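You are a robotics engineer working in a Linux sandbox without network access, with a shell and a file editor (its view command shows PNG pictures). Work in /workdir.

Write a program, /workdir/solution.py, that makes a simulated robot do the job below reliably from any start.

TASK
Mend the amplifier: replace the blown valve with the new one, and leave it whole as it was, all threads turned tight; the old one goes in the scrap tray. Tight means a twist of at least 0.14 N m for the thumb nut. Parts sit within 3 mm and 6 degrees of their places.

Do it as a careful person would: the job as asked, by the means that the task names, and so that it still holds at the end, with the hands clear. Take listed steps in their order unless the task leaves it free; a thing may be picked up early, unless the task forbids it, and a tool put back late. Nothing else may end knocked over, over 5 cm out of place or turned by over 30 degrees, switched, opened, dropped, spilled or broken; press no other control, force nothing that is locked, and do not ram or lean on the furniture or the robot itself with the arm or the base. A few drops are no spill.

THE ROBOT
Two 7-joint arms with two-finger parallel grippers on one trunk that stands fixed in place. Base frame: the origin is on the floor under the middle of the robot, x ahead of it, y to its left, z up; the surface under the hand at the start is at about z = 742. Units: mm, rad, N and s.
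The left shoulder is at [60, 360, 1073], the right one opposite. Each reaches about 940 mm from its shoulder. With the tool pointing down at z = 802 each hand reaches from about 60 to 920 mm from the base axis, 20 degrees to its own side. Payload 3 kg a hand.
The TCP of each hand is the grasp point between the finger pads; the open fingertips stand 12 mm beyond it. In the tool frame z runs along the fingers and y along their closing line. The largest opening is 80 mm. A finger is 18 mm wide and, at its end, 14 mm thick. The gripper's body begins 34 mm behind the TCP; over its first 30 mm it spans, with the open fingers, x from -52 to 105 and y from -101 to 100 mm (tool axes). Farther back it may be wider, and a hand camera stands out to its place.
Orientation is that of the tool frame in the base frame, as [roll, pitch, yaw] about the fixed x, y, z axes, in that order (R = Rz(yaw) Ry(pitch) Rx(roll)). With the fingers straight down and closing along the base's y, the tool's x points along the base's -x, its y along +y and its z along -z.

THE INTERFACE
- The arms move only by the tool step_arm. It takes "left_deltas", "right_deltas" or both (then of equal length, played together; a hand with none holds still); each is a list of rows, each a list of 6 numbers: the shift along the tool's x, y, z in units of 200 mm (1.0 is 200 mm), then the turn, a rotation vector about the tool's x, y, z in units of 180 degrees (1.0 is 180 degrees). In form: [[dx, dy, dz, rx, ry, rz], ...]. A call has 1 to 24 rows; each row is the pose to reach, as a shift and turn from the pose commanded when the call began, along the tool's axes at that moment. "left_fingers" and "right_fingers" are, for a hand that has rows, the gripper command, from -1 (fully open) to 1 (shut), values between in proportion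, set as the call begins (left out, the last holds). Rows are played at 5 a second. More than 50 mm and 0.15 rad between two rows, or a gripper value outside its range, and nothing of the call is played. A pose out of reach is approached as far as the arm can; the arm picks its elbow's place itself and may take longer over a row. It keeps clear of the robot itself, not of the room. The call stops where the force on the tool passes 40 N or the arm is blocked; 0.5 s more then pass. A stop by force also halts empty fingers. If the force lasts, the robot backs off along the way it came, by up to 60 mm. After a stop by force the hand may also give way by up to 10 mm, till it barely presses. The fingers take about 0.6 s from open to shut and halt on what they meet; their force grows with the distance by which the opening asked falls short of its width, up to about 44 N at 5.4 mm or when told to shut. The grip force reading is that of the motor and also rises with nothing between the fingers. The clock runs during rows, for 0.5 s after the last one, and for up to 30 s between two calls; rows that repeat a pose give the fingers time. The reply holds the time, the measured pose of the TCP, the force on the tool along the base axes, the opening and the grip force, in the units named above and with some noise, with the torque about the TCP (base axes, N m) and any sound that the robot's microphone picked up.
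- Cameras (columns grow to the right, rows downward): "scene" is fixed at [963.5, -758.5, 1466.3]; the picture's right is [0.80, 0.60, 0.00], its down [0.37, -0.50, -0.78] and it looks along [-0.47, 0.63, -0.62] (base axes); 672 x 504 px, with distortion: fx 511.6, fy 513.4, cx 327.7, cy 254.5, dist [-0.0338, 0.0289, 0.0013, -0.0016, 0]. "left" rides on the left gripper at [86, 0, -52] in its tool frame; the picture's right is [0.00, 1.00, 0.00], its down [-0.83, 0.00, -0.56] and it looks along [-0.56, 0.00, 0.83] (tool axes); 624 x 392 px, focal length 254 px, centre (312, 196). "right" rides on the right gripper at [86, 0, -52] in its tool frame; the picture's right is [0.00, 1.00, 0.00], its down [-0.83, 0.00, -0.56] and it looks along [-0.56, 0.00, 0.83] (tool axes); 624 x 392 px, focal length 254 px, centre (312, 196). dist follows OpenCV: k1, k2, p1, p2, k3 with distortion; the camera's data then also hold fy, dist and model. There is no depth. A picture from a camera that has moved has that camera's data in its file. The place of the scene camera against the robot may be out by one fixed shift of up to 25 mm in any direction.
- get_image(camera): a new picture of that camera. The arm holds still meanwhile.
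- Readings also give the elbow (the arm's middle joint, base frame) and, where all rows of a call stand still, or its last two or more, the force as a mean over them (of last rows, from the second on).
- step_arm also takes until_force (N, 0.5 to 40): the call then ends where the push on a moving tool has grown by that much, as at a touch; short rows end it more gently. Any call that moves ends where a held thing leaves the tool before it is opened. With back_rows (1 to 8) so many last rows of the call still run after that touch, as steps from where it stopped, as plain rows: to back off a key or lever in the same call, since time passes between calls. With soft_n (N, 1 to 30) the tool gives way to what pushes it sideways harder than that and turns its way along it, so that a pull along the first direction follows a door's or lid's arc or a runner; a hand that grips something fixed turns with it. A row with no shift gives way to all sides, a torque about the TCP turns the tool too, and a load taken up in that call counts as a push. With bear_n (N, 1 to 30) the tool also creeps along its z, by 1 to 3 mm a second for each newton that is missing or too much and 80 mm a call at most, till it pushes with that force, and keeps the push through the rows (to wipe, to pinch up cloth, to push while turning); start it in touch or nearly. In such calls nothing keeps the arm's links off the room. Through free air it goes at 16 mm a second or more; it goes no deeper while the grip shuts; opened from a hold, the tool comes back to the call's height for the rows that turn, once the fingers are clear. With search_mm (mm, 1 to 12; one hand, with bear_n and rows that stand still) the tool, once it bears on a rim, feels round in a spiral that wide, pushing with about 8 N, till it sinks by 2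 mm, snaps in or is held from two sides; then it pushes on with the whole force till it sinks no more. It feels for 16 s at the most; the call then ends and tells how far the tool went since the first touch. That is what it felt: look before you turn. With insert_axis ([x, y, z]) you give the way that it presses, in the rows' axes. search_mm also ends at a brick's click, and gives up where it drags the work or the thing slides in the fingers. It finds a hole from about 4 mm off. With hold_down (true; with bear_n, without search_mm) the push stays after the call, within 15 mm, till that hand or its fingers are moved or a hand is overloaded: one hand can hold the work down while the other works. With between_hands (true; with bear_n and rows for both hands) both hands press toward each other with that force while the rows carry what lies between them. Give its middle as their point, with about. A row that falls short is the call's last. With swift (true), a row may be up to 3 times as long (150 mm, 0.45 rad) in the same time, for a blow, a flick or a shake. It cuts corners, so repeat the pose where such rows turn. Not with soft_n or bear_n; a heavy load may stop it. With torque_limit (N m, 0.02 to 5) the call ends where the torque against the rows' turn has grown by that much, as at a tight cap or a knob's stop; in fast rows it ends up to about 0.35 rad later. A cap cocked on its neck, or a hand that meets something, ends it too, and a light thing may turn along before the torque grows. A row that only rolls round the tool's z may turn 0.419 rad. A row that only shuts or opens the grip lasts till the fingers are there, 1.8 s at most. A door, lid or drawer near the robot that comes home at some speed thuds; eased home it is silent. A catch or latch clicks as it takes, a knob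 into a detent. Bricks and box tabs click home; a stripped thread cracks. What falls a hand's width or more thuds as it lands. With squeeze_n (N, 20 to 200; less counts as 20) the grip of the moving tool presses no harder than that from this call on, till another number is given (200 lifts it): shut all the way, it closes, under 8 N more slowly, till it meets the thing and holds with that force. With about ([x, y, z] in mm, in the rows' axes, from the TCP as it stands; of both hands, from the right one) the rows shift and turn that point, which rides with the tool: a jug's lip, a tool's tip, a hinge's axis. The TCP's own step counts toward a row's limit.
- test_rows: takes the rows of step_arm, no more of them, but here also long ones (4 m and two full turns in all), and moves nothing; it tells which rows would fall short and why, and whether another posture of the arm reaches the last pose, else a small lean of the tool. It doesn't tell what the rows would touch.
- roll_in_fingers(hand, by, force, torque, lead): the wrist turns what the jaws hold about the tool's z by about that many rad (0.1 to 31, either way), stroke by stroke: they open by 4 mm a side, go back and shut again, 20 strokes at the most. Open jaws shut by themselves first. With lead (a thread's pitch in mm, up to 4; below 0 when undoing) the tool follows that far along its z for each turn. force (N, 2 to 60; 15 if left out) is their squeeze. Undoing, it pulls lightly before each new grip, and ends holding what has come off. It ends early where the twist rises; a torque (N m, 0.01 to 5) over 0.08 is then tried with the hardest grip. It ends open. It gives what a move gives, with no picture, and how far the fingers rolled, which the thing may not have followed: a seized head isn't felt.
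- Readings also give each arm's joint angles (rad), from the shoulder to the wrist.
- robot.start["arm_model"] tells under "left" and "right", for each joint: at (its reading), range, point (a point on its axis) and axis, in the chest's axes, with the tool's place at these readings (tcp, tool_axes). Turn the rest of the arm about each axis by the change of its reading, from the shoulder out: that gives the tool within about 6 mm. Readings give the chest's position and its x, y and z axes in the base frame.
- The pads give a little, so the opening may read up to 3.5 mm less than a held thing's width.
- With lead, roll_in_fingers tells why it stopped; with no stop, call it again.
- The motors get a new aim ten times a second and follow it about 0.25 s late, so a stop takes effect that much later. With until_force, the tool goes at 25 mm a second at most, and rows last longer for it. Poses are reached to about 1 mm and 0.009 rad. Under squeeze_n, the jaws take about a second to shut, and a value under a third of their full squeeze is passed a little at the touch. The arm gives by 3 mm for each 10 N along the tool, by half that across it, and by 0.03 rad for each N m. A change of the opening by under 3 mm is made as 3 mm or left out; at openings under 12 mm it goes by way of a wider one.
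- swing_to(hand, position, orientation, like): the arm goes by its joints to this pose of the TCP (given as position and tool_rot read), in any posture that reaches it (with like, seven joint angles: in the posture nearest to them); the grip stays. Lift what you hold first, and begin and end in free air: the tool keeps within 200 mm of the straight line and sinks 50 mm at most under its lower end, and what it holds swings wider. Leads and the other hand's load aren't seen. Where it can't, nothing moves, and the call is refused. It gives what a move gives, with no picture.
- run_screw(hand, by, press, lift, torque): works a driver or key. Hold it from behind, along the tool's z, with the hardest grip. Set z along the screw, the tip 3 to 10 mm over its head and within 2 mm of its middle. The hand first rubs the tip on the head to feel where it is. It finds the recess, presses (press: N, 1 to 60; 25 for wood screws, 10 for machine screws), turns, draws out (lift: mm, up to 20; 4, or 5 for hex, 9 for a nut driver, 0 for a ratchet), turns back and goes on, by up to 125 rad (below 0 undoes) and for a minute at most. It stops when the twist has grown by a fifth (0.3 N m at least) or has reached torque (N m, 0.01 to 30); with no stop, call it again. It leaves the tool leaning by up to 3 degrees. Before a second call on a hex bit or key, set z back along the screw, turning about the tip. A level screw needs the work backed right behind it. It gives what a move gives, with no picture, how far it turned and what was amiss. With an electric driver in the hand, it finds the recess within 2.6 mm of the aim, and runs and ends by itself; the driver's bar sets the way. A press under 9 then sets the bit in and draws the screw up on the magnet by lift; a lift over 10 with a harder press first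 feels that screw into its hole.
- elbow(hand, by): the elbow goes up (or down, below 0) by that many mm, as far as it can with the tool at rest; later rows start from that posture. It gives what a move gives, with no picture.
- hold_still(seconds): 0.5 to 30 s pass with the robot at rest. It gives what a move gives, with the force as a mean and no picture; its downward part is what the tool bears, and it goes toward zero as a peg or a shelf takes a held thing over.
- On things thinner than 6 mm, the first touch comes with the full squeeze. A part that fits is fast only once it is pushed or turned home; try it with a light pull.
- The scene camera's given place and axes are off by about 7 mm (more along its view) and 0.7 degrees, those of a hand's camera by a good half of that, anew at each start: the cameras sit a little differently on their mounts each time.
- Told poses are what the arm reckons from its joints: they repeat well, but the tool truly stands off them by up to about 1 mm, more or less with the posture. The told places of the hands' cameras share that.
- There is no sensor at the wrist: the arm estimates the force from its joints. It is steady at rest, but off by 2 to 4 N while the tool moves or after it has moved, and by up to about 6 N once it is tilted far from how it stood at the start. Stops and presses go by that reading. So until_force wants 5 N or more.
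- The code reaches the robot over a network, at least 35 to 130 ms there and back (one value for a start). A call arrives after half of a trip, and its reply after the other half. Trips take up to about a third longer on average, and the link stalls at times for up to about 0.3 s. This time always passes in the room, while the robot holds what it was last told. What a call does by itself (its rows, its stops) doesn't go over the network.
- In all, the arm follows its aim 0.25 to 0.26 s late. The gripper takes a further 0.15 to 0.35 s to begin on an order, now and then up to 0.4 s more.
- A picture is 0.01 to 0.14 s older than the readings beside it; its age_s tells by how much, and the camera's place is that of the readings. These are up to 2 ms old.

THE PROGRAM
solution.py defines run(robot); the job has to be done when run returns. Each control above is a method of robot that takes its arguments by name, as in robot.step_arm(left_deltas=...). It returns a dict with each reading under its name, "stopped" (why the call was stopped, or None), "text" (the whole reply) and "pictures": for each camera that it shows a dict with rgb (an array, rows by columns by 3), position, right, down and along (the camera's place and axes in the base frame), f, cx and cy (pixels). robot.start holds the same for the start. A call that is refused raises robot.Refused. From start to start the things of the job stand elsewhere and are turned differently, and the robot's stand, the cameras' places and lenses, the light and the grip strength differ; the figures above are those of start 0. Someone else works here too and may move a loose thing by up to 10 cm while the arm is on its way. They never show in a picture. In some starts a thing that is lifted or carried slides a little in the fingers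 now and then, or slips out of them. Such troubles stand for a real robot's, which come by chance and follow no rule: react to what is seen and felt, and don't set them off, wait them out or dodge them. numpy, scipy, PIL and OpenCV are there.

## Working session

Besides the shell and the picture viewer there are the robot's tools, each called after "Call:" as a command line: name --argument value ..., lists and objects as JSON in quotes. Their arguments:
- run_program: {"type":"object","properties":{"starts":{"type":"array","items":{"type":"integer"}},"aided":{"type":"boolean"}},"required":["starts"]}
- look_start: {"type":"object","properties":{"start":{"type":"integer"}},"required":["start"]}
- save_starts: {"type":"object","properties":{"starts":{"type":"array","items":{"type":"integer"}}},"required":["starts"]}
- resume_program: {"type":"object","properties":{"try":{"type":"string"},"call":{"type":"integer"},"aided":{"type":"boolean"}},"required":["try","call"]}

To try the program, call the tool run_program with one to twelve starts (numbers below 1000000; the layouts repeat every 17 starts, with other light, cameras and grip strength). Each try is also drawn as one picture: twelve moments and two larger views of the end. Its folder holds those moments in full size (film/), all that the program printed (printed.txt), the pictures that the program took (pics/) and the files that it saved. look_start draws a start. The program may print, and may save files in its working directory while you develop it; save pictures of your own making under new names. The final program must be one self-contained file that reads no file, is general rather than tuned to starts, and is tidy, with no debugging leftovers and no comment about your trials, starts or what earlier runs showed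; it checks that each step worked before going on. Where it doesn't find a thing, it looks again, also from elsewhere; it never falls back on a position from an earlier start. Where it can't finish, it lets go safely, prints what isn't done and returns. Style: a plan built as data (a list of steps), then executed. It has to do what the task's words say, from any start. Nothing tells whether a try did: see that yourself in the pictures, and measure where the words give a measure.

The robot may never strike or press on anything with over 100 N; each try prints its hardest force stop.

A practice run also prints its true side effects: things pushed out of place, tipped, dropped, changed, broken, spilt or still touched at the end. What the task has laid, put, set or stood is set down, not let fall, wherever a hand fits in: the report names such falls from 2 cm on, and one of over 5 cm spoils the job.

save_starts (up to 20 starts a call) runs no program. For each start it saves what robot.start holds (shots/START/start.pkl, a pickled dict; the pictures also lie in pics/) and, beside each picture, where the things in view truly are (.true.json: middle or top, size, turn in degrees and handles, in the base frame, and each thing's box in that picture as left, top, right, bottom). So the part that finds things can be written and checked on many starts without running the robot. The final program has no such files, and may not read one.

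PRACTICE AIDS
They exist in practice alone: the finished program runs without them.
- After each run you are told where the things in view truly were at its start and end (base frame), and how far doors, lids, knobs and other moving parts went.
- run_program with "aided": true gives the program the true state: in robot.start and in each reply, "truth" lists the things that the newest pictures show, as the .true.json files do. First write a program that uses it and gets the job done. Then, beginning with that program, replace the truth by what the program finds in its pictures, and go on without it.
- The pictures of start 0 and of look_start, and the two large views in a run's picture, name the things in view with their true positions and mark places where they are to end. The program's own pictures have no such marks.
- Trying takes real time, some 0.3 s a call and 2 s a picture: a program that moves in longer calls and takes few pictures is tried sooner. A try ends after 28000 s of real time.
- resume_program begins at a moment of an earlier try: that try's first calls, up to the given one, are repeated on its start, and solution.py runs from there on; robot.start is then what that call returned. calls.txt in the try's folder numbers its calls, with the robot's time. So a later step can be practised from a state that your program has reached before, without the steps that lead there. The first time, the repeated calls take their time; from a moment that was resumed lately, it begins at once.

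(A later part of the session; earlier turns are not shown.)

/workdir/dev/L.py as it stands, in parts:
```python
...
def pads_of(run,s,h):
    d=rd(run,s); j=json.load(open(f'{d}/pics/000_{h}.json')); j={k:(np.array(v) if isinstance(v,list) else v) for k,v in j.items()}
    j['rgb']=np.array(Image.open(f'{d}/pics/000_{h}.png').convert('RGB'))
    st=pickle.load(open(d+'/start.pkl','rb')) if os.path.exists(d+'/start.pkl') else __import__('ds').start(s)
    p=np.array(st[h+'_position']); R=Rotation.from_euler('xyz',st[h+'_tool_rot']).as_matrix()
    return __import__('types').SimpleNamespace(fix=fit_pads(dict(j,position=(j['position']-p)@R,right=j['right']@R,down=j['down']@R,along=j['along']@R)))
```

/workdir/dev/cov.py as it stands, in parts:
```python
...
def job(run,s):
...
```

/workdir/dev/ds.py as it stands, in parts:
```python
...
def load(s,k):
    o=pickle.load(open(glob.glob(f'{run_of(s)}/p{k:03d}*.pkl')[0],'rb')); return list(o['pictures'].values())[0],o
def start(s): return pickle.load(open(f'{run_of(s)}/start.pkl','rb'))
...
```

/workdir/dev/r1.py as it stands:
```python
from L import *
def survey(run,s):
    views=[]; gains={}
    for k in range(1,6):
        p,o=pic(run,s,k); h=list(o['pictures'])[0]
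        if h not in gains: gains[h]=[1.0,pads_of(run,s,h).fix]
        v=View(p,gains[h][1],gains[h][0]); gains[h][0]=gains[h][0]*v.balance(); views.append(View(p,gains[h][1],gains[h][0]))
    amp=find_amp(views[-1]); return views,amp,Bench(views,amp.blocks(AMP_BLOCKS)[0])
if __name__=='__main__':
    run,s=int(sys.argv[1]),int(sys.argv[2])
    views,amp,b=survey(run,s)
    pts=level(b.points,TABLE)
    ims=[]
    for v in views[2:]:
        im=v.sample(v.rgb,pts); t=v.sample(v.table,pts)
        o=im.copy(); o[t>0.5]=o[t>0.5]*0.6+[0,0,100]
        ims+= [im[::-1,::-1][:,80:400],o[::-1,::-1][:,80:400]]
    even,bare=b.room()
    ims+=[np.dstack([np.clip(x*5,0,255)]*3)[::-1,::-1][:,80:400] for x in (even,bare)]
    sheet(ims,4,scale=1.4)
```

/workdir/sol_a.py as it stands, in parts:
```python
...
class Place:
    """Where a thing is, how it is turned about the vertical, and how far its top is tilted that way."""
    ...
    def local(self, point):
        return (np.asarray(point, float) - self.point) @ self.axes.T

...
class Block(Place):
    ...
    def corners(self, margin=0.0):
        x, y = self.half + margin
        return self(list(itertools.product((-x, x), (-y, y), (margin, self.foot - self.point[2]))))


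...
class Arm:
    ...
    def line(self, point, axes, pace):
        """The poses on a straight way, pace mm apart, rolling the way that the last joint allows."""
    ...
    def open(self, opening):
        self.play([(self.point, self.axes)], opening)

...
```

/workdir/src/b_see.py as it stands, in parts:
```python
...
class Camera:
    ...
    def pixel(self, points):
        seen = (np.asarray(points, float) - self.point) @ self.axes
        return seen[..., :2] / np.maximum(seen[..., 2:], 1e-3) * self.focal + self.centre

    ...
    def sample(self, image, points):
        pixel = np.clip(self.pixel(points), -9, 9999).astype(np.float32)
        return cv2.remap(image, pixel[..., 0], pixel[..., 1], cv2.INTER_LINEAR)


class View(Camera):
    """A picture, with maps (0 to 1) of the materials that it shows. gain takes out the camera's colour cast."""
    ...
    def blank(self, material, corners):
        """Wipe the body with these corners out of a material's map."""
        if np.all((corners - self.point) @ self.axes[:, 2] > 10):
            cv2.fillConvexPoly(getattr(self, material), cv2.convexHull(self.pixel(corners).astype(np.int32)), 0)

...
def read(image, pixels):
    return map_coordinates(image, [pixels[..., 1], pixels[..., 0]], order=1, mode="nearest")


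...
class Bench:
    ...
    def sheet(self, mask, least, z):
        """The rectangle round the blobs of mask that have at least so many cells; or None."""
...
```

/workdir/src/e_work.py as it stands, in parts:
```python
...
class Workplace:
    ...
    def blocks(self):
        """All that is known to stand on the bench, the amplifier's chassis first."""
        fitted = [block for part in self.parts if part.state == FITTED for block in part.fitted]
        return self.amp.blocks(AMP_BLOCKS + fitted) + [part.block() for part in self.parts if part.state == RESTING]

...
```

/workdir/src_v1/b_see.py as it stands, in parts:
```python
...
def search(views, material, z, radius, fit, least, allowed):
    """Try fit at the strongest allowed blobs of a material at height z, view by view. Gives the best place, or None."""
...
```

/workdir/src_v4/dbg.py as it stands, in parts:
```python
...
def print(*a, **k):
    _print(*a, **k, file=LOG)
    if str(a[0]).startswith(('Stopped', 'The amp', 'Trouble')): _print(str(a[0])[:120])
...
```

View /workdir/v/a.png

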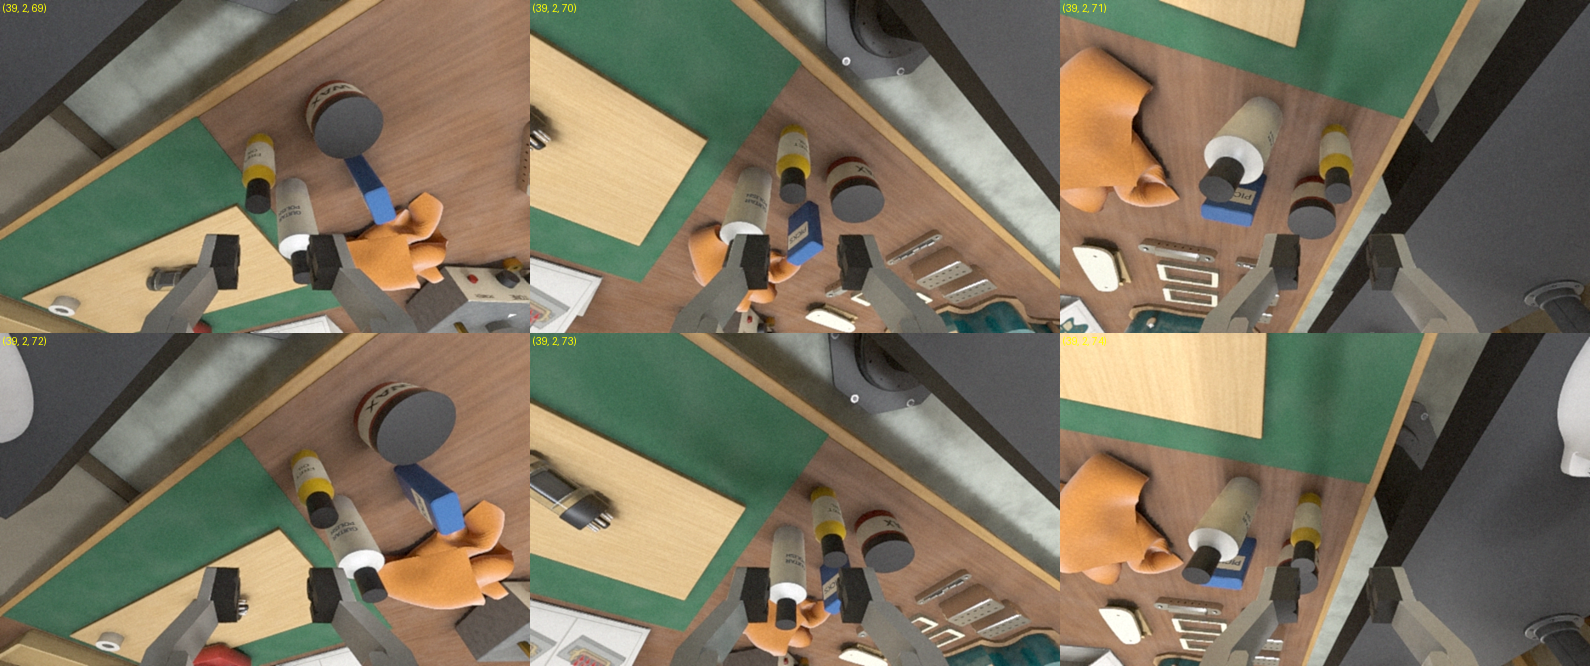

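```bash
cd /workdir/dev && cat > n2.py <<'EOF'
from cov import *
J=job(39,2); ims=[]
for k in (66,67,68):
    p,o=pic(39,2,k); h=list(o['pictures'])[0]; v=View(p,pads_of(39,2,h).fix,J.bench.views[-1].rgb.mean((0,1))/pic(39,2,5)[0]['rgb'].mean((0,1)))
    c=v.pixel(np.array([667,43,746.])).astype(int); sl=np.s_[max(c[1]-50,0):c[1]+50,max(c[0]-70,0):c[0]+70]
    b=v.brass.copy()
    for bl in J.blocks()[1:]: v.blank('brass',bl.corners(4))
    ims+=[v.rgb[sl].clip(0,255),np.dstack([b,v.brass,v.brass])[sl]*255]
print(J.amp.local([667,43,746]))
sheet(ims,6,scale=1.9)
EOF
python n2.py
```

```text
[-10.89 -85.09 746.  ]
```

View /workdir/v/a.png

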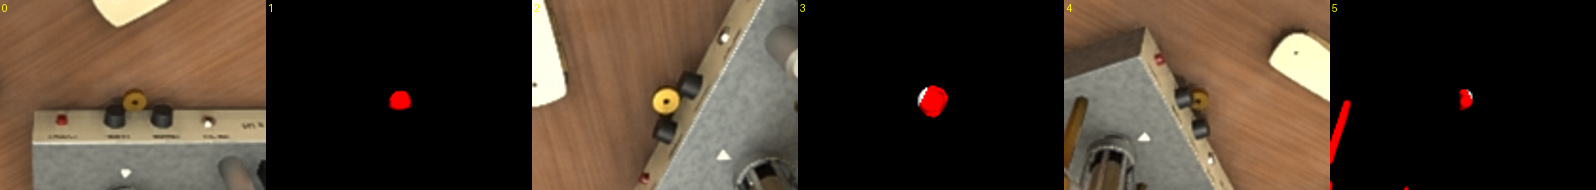

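```bash
cd /workdir/dev && cat > n3.py <<'EOF'
from cov import *
import re
seen={}
for f in sorted(glob.glob('/workdir/runs/0[23][0-9]_start*/log.txt')):
    s=int(re.search(r'start(\d+)',f).group(1))
    m=re.search(r'gap \((?:np.float64\()?([-\d.]+)\)?, (?:np.float64\()?([-\d.]+)\)?\) back (\d+)',open(f).read())
    if m: seen.setdefault(s%17,[]).append([float(x) for x in m.groups()])
for s in range(17):
    L={}
    for f in glob.glob(f'/workdir/shots/{s}/pics/*.true.json'):
        d=json.load(open(f))
        for t in (d if isinstance(d,list) else d['things']):
            if 'leaflet' in t['name'] and 'centre' in t: L[tuple(t['centre'])]=t
    a=np.array(seen.get(s,[[0,0,0]]))
    print(s,'model gap',a[:,0].min().round(),a[:,0].max().round(),'|',a[:,1].min().round(),a[:,1].max().round(),'back',a[:,2].min(),a[:,2].max(),' true',[(t['centre'][0]-t['size'][1]/2,t['centre'][1]-t['size'][0]/2,t['centre'][1]+t['size'][0]/2,t['size'][1],t['size'][2],t['yaw']) for t in L.values()])
EOF
python n3.py; cat > n4.py <<'EOF'
from cov import *
ims=[]
for s,ks in ((6,(78,79,80)),(7,(41,42,43))):
    J=job(39,s)
    import re
    m=re.findall(r'follow: <\[([^\]]*)\] ([-\d.]+)>',open(rd(39,s)+'/log.txt').read())[-1]
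    amp=Place([float(x) for x in m[0].split()],math.radians(float(m[1])))
    for k in ks:
        p,o=pic(39,s,k); h=list(o['pictures'])[0]; v=View(p,pads_of(39,s,h).fix)
        for y in (-70,-84):
            xs,zs=np.arange(100,-120,-.5),np.arange(800,735,-.5)
            im=v.sample(v.rgb,amp(np.stack(np.broadcast_arrays(xs[None],y,zs[:,None]),-1))).clip(0,255).astype(np.uint8)
            for x in range(100,-120,-20): cv2.line(im,(2*(100-x),0),(2*(100-x),8 if x else 16),(255,255,0))
            for z in range(800,735,-10): cv2.line(im,(0,2*(800-z)),(8,2*(800-z)),(255,255,0))
            ims.append(im)
sheet(ims,2,scale=1.5)
EOF
python n4.py
```

```text
0 model gap -160.0 -155.0 | 355.0 360.0 back 678.0 687.0  true [(702.5, -590.0, -170.0, 193.0, 265.0, -90.0)]
1 model gap -60.0 -55.0 | 455.0 460.0 back 681.0 684.0  true [(702.5, -490.0, -70.0, 193.0, 265.0, -90.0)]
2 model gap -260.0 -260.0 | 255.0 260.0 back 681.0 684.0  true []
3 model gap -165.0 -160.0 | 355.0 360.0 back 681.0 687.0  true [(702.5, -590.0, -170.0, 193.0, 265.0, -90.0)]
4 model gap -65.0 -55.0 | 455.0 460.0 back 681.0 687.0  true [(702.5, -490.0, -70.0, 193.0, 265.0, -90.0)]
5 model gap -160.0 -155.0 | 355.0 360.0 back 681.0 687.0  true [(702.5, -590.0, -170.0, 193.0, 265.0, -90.0)]
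6 model gap -110.0 -105.0 | 359.0 362.0 back 729.0 729.0  true []
7 model gap -360.0 -360.0 | 160.0 165.0 back 681.0 688.0  true []
8 model gap -60.0 -55.0 | 455.0 465.0 back 681.0 687.0  true [(702.5, -490.0, -70.0, 193.0, 265.0, -90.0)]
9 model gap -202.0 -202.0 | 205.0 205.0 back 732.0 732.0  true []
10 model gap 40.0 40.0 | 560.0 560.0 back 681.0 681.0  true []
11 model gap -255.0 -255.0 | 255.0 255.0 back 684.0 684.0  true []
12 model gap -265.0 -255.0 | 260.0 275.0 back 675.0 684.0  true [(702.5, -690.0, -270.0, 193.0, 265.0, -90.0)]
13 model gap -360.0 -355.0 | 160.0 165.0 back 681.0 687.0  true []
14 model gap -166.0 -165.0 | 210.0 210.0 back 732.0 738.0  true []
15 model gap 45.0 45.0 | 560.0 565.0 back 681.0 681.0  true [(702.5, -390.0, 30.0, 193.0, 265.0, -90.0)]
16 model gap -5.0 -5.0 | 505.0 510.0 back 729.0 735.0  true [(752.5, -440.0, -20.0, 193.0, 265.0, -90.0)]
```

View /workdir/v/a.png

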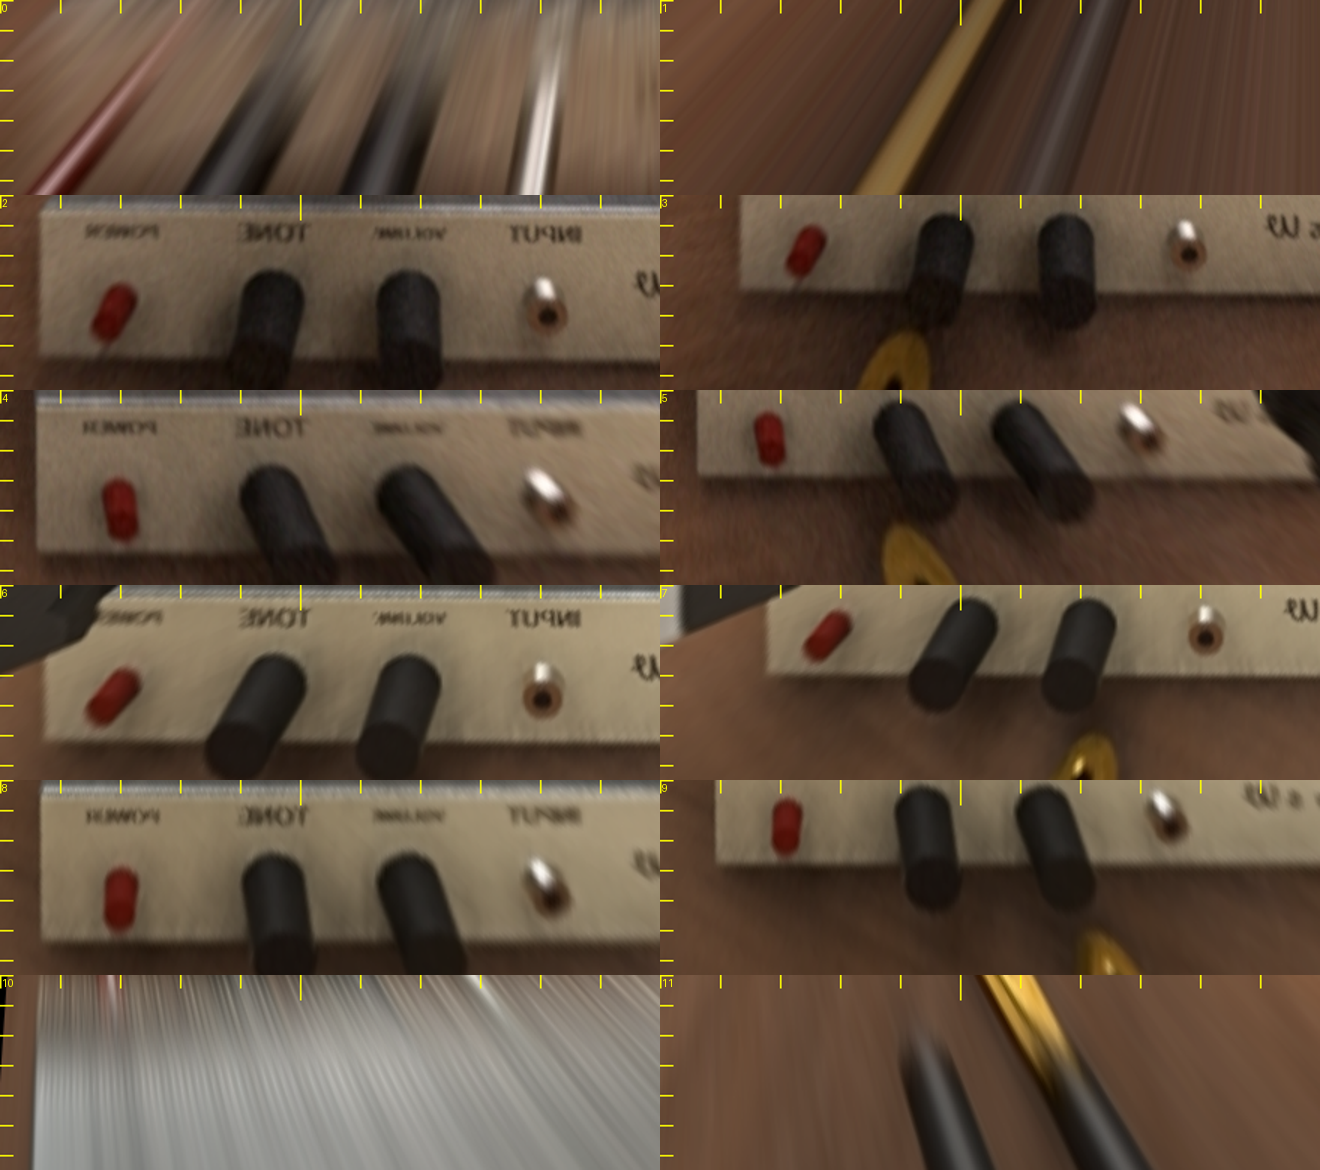

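```bash
cd /workdir/dev && python - <<'EOF'
import glob,re,ast,numpy as np
T=[];F=[]
for f in sorted(glob.glob('/workdir/runs/0[23][0-9]_start*/log.txt')):
    if int(f.split('/')[3][:3])<26: continue
    for l in open(f):
        m=re.search(r'p(\d+)\] fit_loose: thumb nut \(<\[([^\]]*)\] ([-\d.]+)( t\d+)?>, ([-\d.]+)\) floor ([\d.]+) truth (.*)',l)
        if not m: continue
        p=np.array([float(x) for x in m.group(2).split()]); sc=float(m.group(5))
        t=m.group(7).strip()
        ok=t!='-' and np.hypot(*(np.array(ast.literal_eval(t)[0][0][:2])-p[:2]))<15
        (T if ok else F).append((sc,m.group(4),f.split('/')[3],m.group(1),p.round().tolist(),t if ok else ''))
print(len(T),len(F))
for r in sorted(T,key=lambda r:r[0])[:16]: print('T',r)
for r in sorted(F,key=lambda r:-r[0])[:8]: print('F',r)
EOF
```

```text
172 62
T (0.5, ' t90', '036_start1024', '99', [530.0, 30.0, 751.0], '[([529.0, 37.0, 750.0], 178.0, 90)]')
T (0.5, ' t90', '036_start1024', '156', [530.0, 30.0, 751.0], '[([529.0, 37.0, 750.0], 178.0, 90)]')
T (0.52, ' t90', '036_start1024', '186', [528.0, 35.0, 751.0], '[([529.0, 37.0, 750.0], 178.0, 90)]')
T (0.53, ' t90', '036_start1024', '72', [531.0, 30.0, 751.0], '[([529.0, 37.0, 750.0], 178.0, 90)]')
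T (0.54, ' t90', '036_start1024', '126', [532.0, 34.0, 751.0], '[([529.0, 37.0, 750.0], 178.0, 90)]')
T (0.83, ' t90', '039_start14', '26', [569.0, 36.0, 751.0], '[([569.0, 36.0, 750.0], 156.0, 90)]')
T (0.85, ' t90', '039_start14', '40', [569.0, 37.0, 751.0], '[([569.0, 36.0, 750.0], 156.0, 90)]')
T (0.86, ' t90', '039_start1', '56', [648.0, -54.0, 753.0], '[([649.0, -55.0, 752.0], 145.0, 90)]')
T (0.87, ' t90', '039_start1', '62', [638.0, -54.0, 753.0], '[([640.0, -55.0, 752.0], 144.0, 90)]')
T (0.88, ' t90', '039_start1', '38', [648.0, -55.0, 753.0], '[([649.0, -55.0, 752.0], 145.0, 90)]')
T (0.88, ' t90', '039_start1', '44', [648.0, -55.0, 753.0], '[([649.0, -55.0, 752.0], 145.0, 90)]')
T (0.88, ' t90', '039_start1', '59', [647.0, -54.0, 753.0], '[([648.0, -54.0, 752.0], 145.0, 90)]')
T (0.88, ' t90', '039_start14', '61', [458.0, -85.0, 751.0], '[([458.0, -85.0, 750.0], 100.0, 90)]')
T (0.89, ' t90', '039_start1', '23', [671.0, -48.0, 753.0], '[([672.0, -49.0, 752.0], 147.0, 90)]')
T (0.89, ' t90', '039_start1', '35', [648.0, -55.0, 753.0], '[([649.0, -55.0, 752.0], 145.0, 90)]')
T (0.89, ' t90', '039_start1', '41', [648.0, -54.0, 753.0], '[([649.0, -55.0, 752.0], 145.0, 90)]')
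F (0.99, None, '026_start11', '62', [592.0, -253.0, 748.0], '')
F (0.98, None, '026_start11', '32', [594.0, -121.0, 746.0], '')
F (0.97, ' t180', '026_start11', '67', [468.0, 9.0, 746.0], '')
F (0.72, ' t90', '039_start2', '74', [299.0, -185.0, 751.0], '')
F (0.67, ' t90', '032_start12', '131', [549.0, -79.0, 751.0], '')
F (0.66, ' t90', '032_start12', '134', [308.0, -180.0, 773.0], '')
F (0.66, ' t90', '038_start4', '49', [300.0, 9.0, 773.0], '')
F (0.66, ' t90', '038_start4', '75', [300.0, 9.0, 773.0], '')
```

```bash
cd /workdir && grep -E "THROWN|fit_loose|!!|grasp|lower|parking" runs/039_start1/log.txt | sed -e "s/'valve cage'.*//" -e 's/| .*//' | cut -c1-190 | sed -n 5,76p
```

```text
    [153 p14] parking: <[630. -54. 742.] -6.0>
THROWN from [654.3 -34.5 925. ] [([672.0, -49.0, 752.0], 90)]
    [190 p23] fit_loose: thumb nut (<[670.7 -48.5 753. ] 246.0 t90>, 0.89) floor 742.0 truth [([672.0, -49.0, 752.0], 147.0, 90)]
    [191] grasp left thumb nut at [667.5 -47.1 759.1] yaw -24 z-axis [ 46. -20. -87.] middle [-0.  0.  7.] lean 85 w 13.0 cost (26.54)
    [206 p23] parking: <[648. -54. 742.] -35.2>
    [210 p23] lower: 2.9 l [644.9 -52.5 759.8] d[-0.2 -0.5  0. ] F[-0.5, 0.5, 1.3] w12.9/22.4
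    [227 p26] fit_loose: thumb nut (<[647.6 -54.9 753. ] 228.0 t90>, 0.90) floor 742.0 truth [([649.0, -55.0, 752.0], 145.0, 90)]
    [228] grasp left thumb nut at [645.  -52.5 759.1] yaw -42 z-axis [ 37. -33. -87.] middle [-0.  0.  7.] lean 79 w 13.0 cost (25.99)
    [243 p26] parking: <[648. -54. 742.] -35.2>
    [245 p26] lower: 2.7 l [645.2 -52.1 759.6] d[ 0.1 -0.1  0. ] F[1.1, 0.0, 1.0] w12.9/22.7
    [262 p29] fit_loose: thumb nut (<[648.7 -55.  753. ] 226.0 t90>, 0.90) floor 742.0 truth [([650.0, -56.0, 752.0], 145.0, 90)]
    [263] grasp left thumb nut at [646.2 -52.6 759.1] yaw -44 z-axis [ 36. -35. -87.] middle [-0.  0.  7.] lean 113 w 13.0 cost (26.00)
    [273 p29] parking: <[648. -54. 742.] -35.2>
    [275 p29] lower: 2.6 l [645.4 -51.5 759.5] d[0.3 0.5 0. ] F[0.4, 0.9, 1.8] w12.9/21.9
    [292 p32] fit_loose: thumb nut (<[649.2 -54.4 753. ] 226.0 t90>, 0.90) floor 742.0 truth [([650.0, -55.0, 752.0], 145.0, 90)]
    [293] grasp left thumb nut at [646.6 -52.  759.1] yaw -44 z-axis [ 36. -35. -87.] middle [-0.  0.  7.] lean 113 w 13.0 cost (26.00)
    [308 p32] parking: <[648. -54. 742.] -35.2>
    [310 p32] lower: 2.7 l [645.3 -52.3 759.6] d[ 0.2 -0.3  0. ] F[0.4, -0.3, 2.4] w12.9/22.0
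    [327 p35] fit_loose: thumb nut (<[647.9 -54.6 753. ] 226.0 t90>, 0.89) floor 742.0 truth [([649.0, -55.0, 752.0], 145.0, 90)]
    [328] grasp left thumb nut at [645.4 -52.1 759.1] yaw -44 z-axis [ 36. -35. -87.] middle [-0.  0.  7.] lean 113 w 13.0 cost (26.00)
    [342 p35] parking: <[648. -54. 742.] -35.2>
    [344 p35] lower: 1.9 l [645.2 -52.1 758.8] d[ 0.1 -0.1  0. ] F[0.0, 0.1, 2.1] w12.7/25.6
    [361 p38] fit_loose: thumb nut (<[648.1 -54.9 753. ] 226.0 t90>, 0.88) floor 742.0 truth [([649.0, -55.0, 752.0], 145.0, 90)]
    [362] grasp left thumb nut at [645.6 -52.4 759.1] yaw -44 z-axis [ 36. -35. -87.] middle [-0.  0.  7.] lean 113 w 13.0 cost (26.00)
    [372 p38] parking: <[648. -54. 742.] -35.2>
    [374 p38] lower: 1.6 l [645.3 -52.3 758.5] d[ 0.2 -0.3  0. ] F[2.3, 1.3, 2.0] w12.9/21.7
    [391 p41] fit_loose: thumb nut (<[648.  -54.4 753. ] 226.0 t90>, 0.89) floor 742.0 truth [([649.0, -55.0, 752.0], 145.0, 90)]
    [392] grasp left thumb nut at [645.5 -52.  759.1] yaw -44 z-axis [ 36. -35. -87.] middle [-0.  0.  7.] lean 113 w 13.0 cost (26.00)
    [407 p41] parking: <[648. -54. 742.] -35.2>
    [409 p41] lower: 1.9 l [645.2 -51.7 758.8] d[0.1 0.3 0. ] F[3.4, 0.3, 1.4] w12.7/25.9
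    [426 p44] fit_loose: thumb nut (<[648.1 -54.6 753. ] 226.0 t90>, 0.88) floor 742.0 truth [([649.0, -55.0, 752.0], 145.0, 90)]
    [427] grasp left thumb nut at [645.6 -52.2 759.1] yaw -44 z-axis [ 36. -35. -87.] middle [-0.  0.  7.] lean 113 w 13.0 cost (26.00)
    [442 p44] parking: <[648. -54. 742.] -35.2>
    [444 p44] lower: 2.3 l [644.8 -52.2 759.2] d[-0.3 -0.2  0. ] F[-0.6, 0.4, 2.2] w12.9/22.3
   !! Trouble I cannot get a good grip on the thumb nut 
    [467 p50] fit_loose: thumb nut (<[647.2 -54.4 753. ] 226.0 t90>, 0.89) floor 742.0 truth [([648.0, -55.0, 752.0], 145.0, 90)]
    [468] grasp left thumb nut at [644.7 -52.  759.1] yaw -44 z-axis [ 36. -35. -87.] middle [-0.  0.  7.] lean 113 w 13.0 cost (26.00)
    [478 p50] parking: <[648. -54. 742.] -35.2>
    [480 p50] lower: 2.0 l [645.8 -51.9 758.9] d[0.7 0.1 0. ] F[0.4, 1.0, 0.6] w12.9/22.5
    [497 p53] fit_loose: thumb nut (<[647.9 -53.8 753. ] 226.0 t90>, 0.89) floor 742.0 truth [([649.0, -54.0, 752.0], 145.0, 90)]
    [498] grasp left thumb nut at [645.4 -51.4 759.1] yaw -44 z-axis [ 36. -35. -87.] middle [-0.  0.  7.] lean 113 w 13.0 cost (26.00)
    [513 p53] parking: <[648. -54. 742.] -35.2>
    [515 p53] lower: 2.5 l [645.1 -52.1 759.4] d[-0.  -0.1  0. ] F[0.0, 0.8, 1.7] w12.9/22.0
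    [532 p56] fit_loose: thumb nut (<[647.5 -54.4 753. ] 254.0 t90>, 0.86) floor 742.0 truth [([649.0, -55.0, 752.0], 145.0, 90)]
    [533] grasp left thumb nut at [644.1 -53.4 759.1] yaw -16 z-axis [ 48. -14. -87.] middle [-0. -0.  7.] lean 73 w 13.0 cost (26.05)
    [548 p56] parking: <[648. -54. 742.] -35.2>
    [552 p56] lower: 1.6 l [645.2 -52.  758.5] d[ 0.1 -0.   0. ] F[-1.0, -2.1, 1.8] w12.9/22.1
    [569 p59] fit_loose: thumb nut (<[646.7 -53.9 753. ] 254.0 t90>, 0.88) floor 742.0 truth [([648.0, -54.0, 752.0], 145.0, 90)]
    [570] grasp left thumb nut at [643.3 -52.9 759.1] yaw -16 z-axis [ 48. -14. -87.] middle [-0. -0.  7.] lean 73 w 13.0 cost (26.05)
    [585 p59] parking: <[639. -54. 742.] -35.6>
    [589 p59] lower: 1.6 l [636.  -52.1 758.5] d[-0.2 -0.1  0. ] F[1.0, 0.6, 1.5] w12.9/22.5
    [606 p62] fit_loose: thumb nut (<[638.5 -54.1 753. ] 254.0 t90>, 0.87) floor 742.0 truth [([640.0, -55.0, 752.0], 144.0, 90)]
    [607] grasp left thumb nut at [635.1 -53.2 759.1] yaw -16 z-axis [ 48. -14. -87.] middle [-0. -0.  7.] lean 73 w 13.0 cost (26.04)
    [622 p62] parking: <[639. -54. 742.] -35.6>
    [626 p62] lower: 1.6 l [635.9 -52.6 758.5] d[-0.3 -0.6  0. ] F[0.2, 0.7, 1.4] w12.9/22.8
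    [643 p65] fit_loose: thumb nut (<[638.4 -54.5 753. ] 226.0 t90>, 0.89) floor 742.0 truth [([639.0, -55.0, 752.0], 144.0, 90)]
    [647] grasp right thumb nut at [634.6 -58.4 759.1] yaw 46 z-axis [ 35.  36. -87.] middle [-1.7 -0.   8. ] lean -60 w 22.0 cost (14.04)
    [661 p65] parking: <[639. -54. 742.] 147.9>
    [666 p65] lower: 3.0 r [635.  -52.7 759.9] d[-0.6 -0.9  0. ] F[-0.2, 0.5, 0.2] w21.1/22.0
    [685 p68] fit_loose: thumb nut (<[636.1 -53.6 748.5] 0.0>, 1.00) floor 742.0 truth [([637.0, -53.0, 748.0], -51.0, 0)]
    [686] grasp left thumb nut at [636.1 -53.6 757.5] yaw -30 z-axis [   0.    0. -100.] middle [0. 0. 9.] lean -0 w 22.0 cost (1.97)
    [701 p68] parking: <[630. -54. 742.] -6.0>
THROWN from [624.3 -60.6 925. ] [([643.0, -57.0, 748.0], 0)]
    [739 p77] fit_loose: thumb nut (<[642.8 -56.9 748.5] 0.0>, 1.00) floor 742.0 truth [([643.0, -57.0, 748.0], 46.0, 0)]
    [740] grasp left thumb nut at [642.8 -56.9 757.5] yaw -15 z-axis [   0.    0. -100.] middle [0. 0. 9.] lean -0 w 22.0 cost (3.56)
    [754 p77] parking: <[630. -54. 742.] -6.0>
THROWN from [628.4 -76.5 925. ] [([633.0, -94.0, 748.0], 0)]
    [794 p86] fit_loose: thumb nut (<[633.9 -93.6 748.5] 0.0>, 0.99) floor 742.0 truth [([633.0, -94.0, 748.0], 25.0, 0)]
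    [797] grasp left thumb nut at [633.9 -93.6 757.5] yaw -15 z-axis [   0.    0. -100.] middle [0. 0. 9.] lean -0 w 22.0 cost (2.11)
    [811 p86] parking: <[630. -54. 742.] -6.0>
THROWN from [662.5 -48.9 925. ] [([701.0, -26.0, 746.0], 180)]
    [849 p95] fit_loose: thumb nut (<[700.  -25.9 746.5] 0.0 t180>, 0.94) floor 740.0 truth [([701.0, -26.0, 746.0], -166.0, 180)]
```

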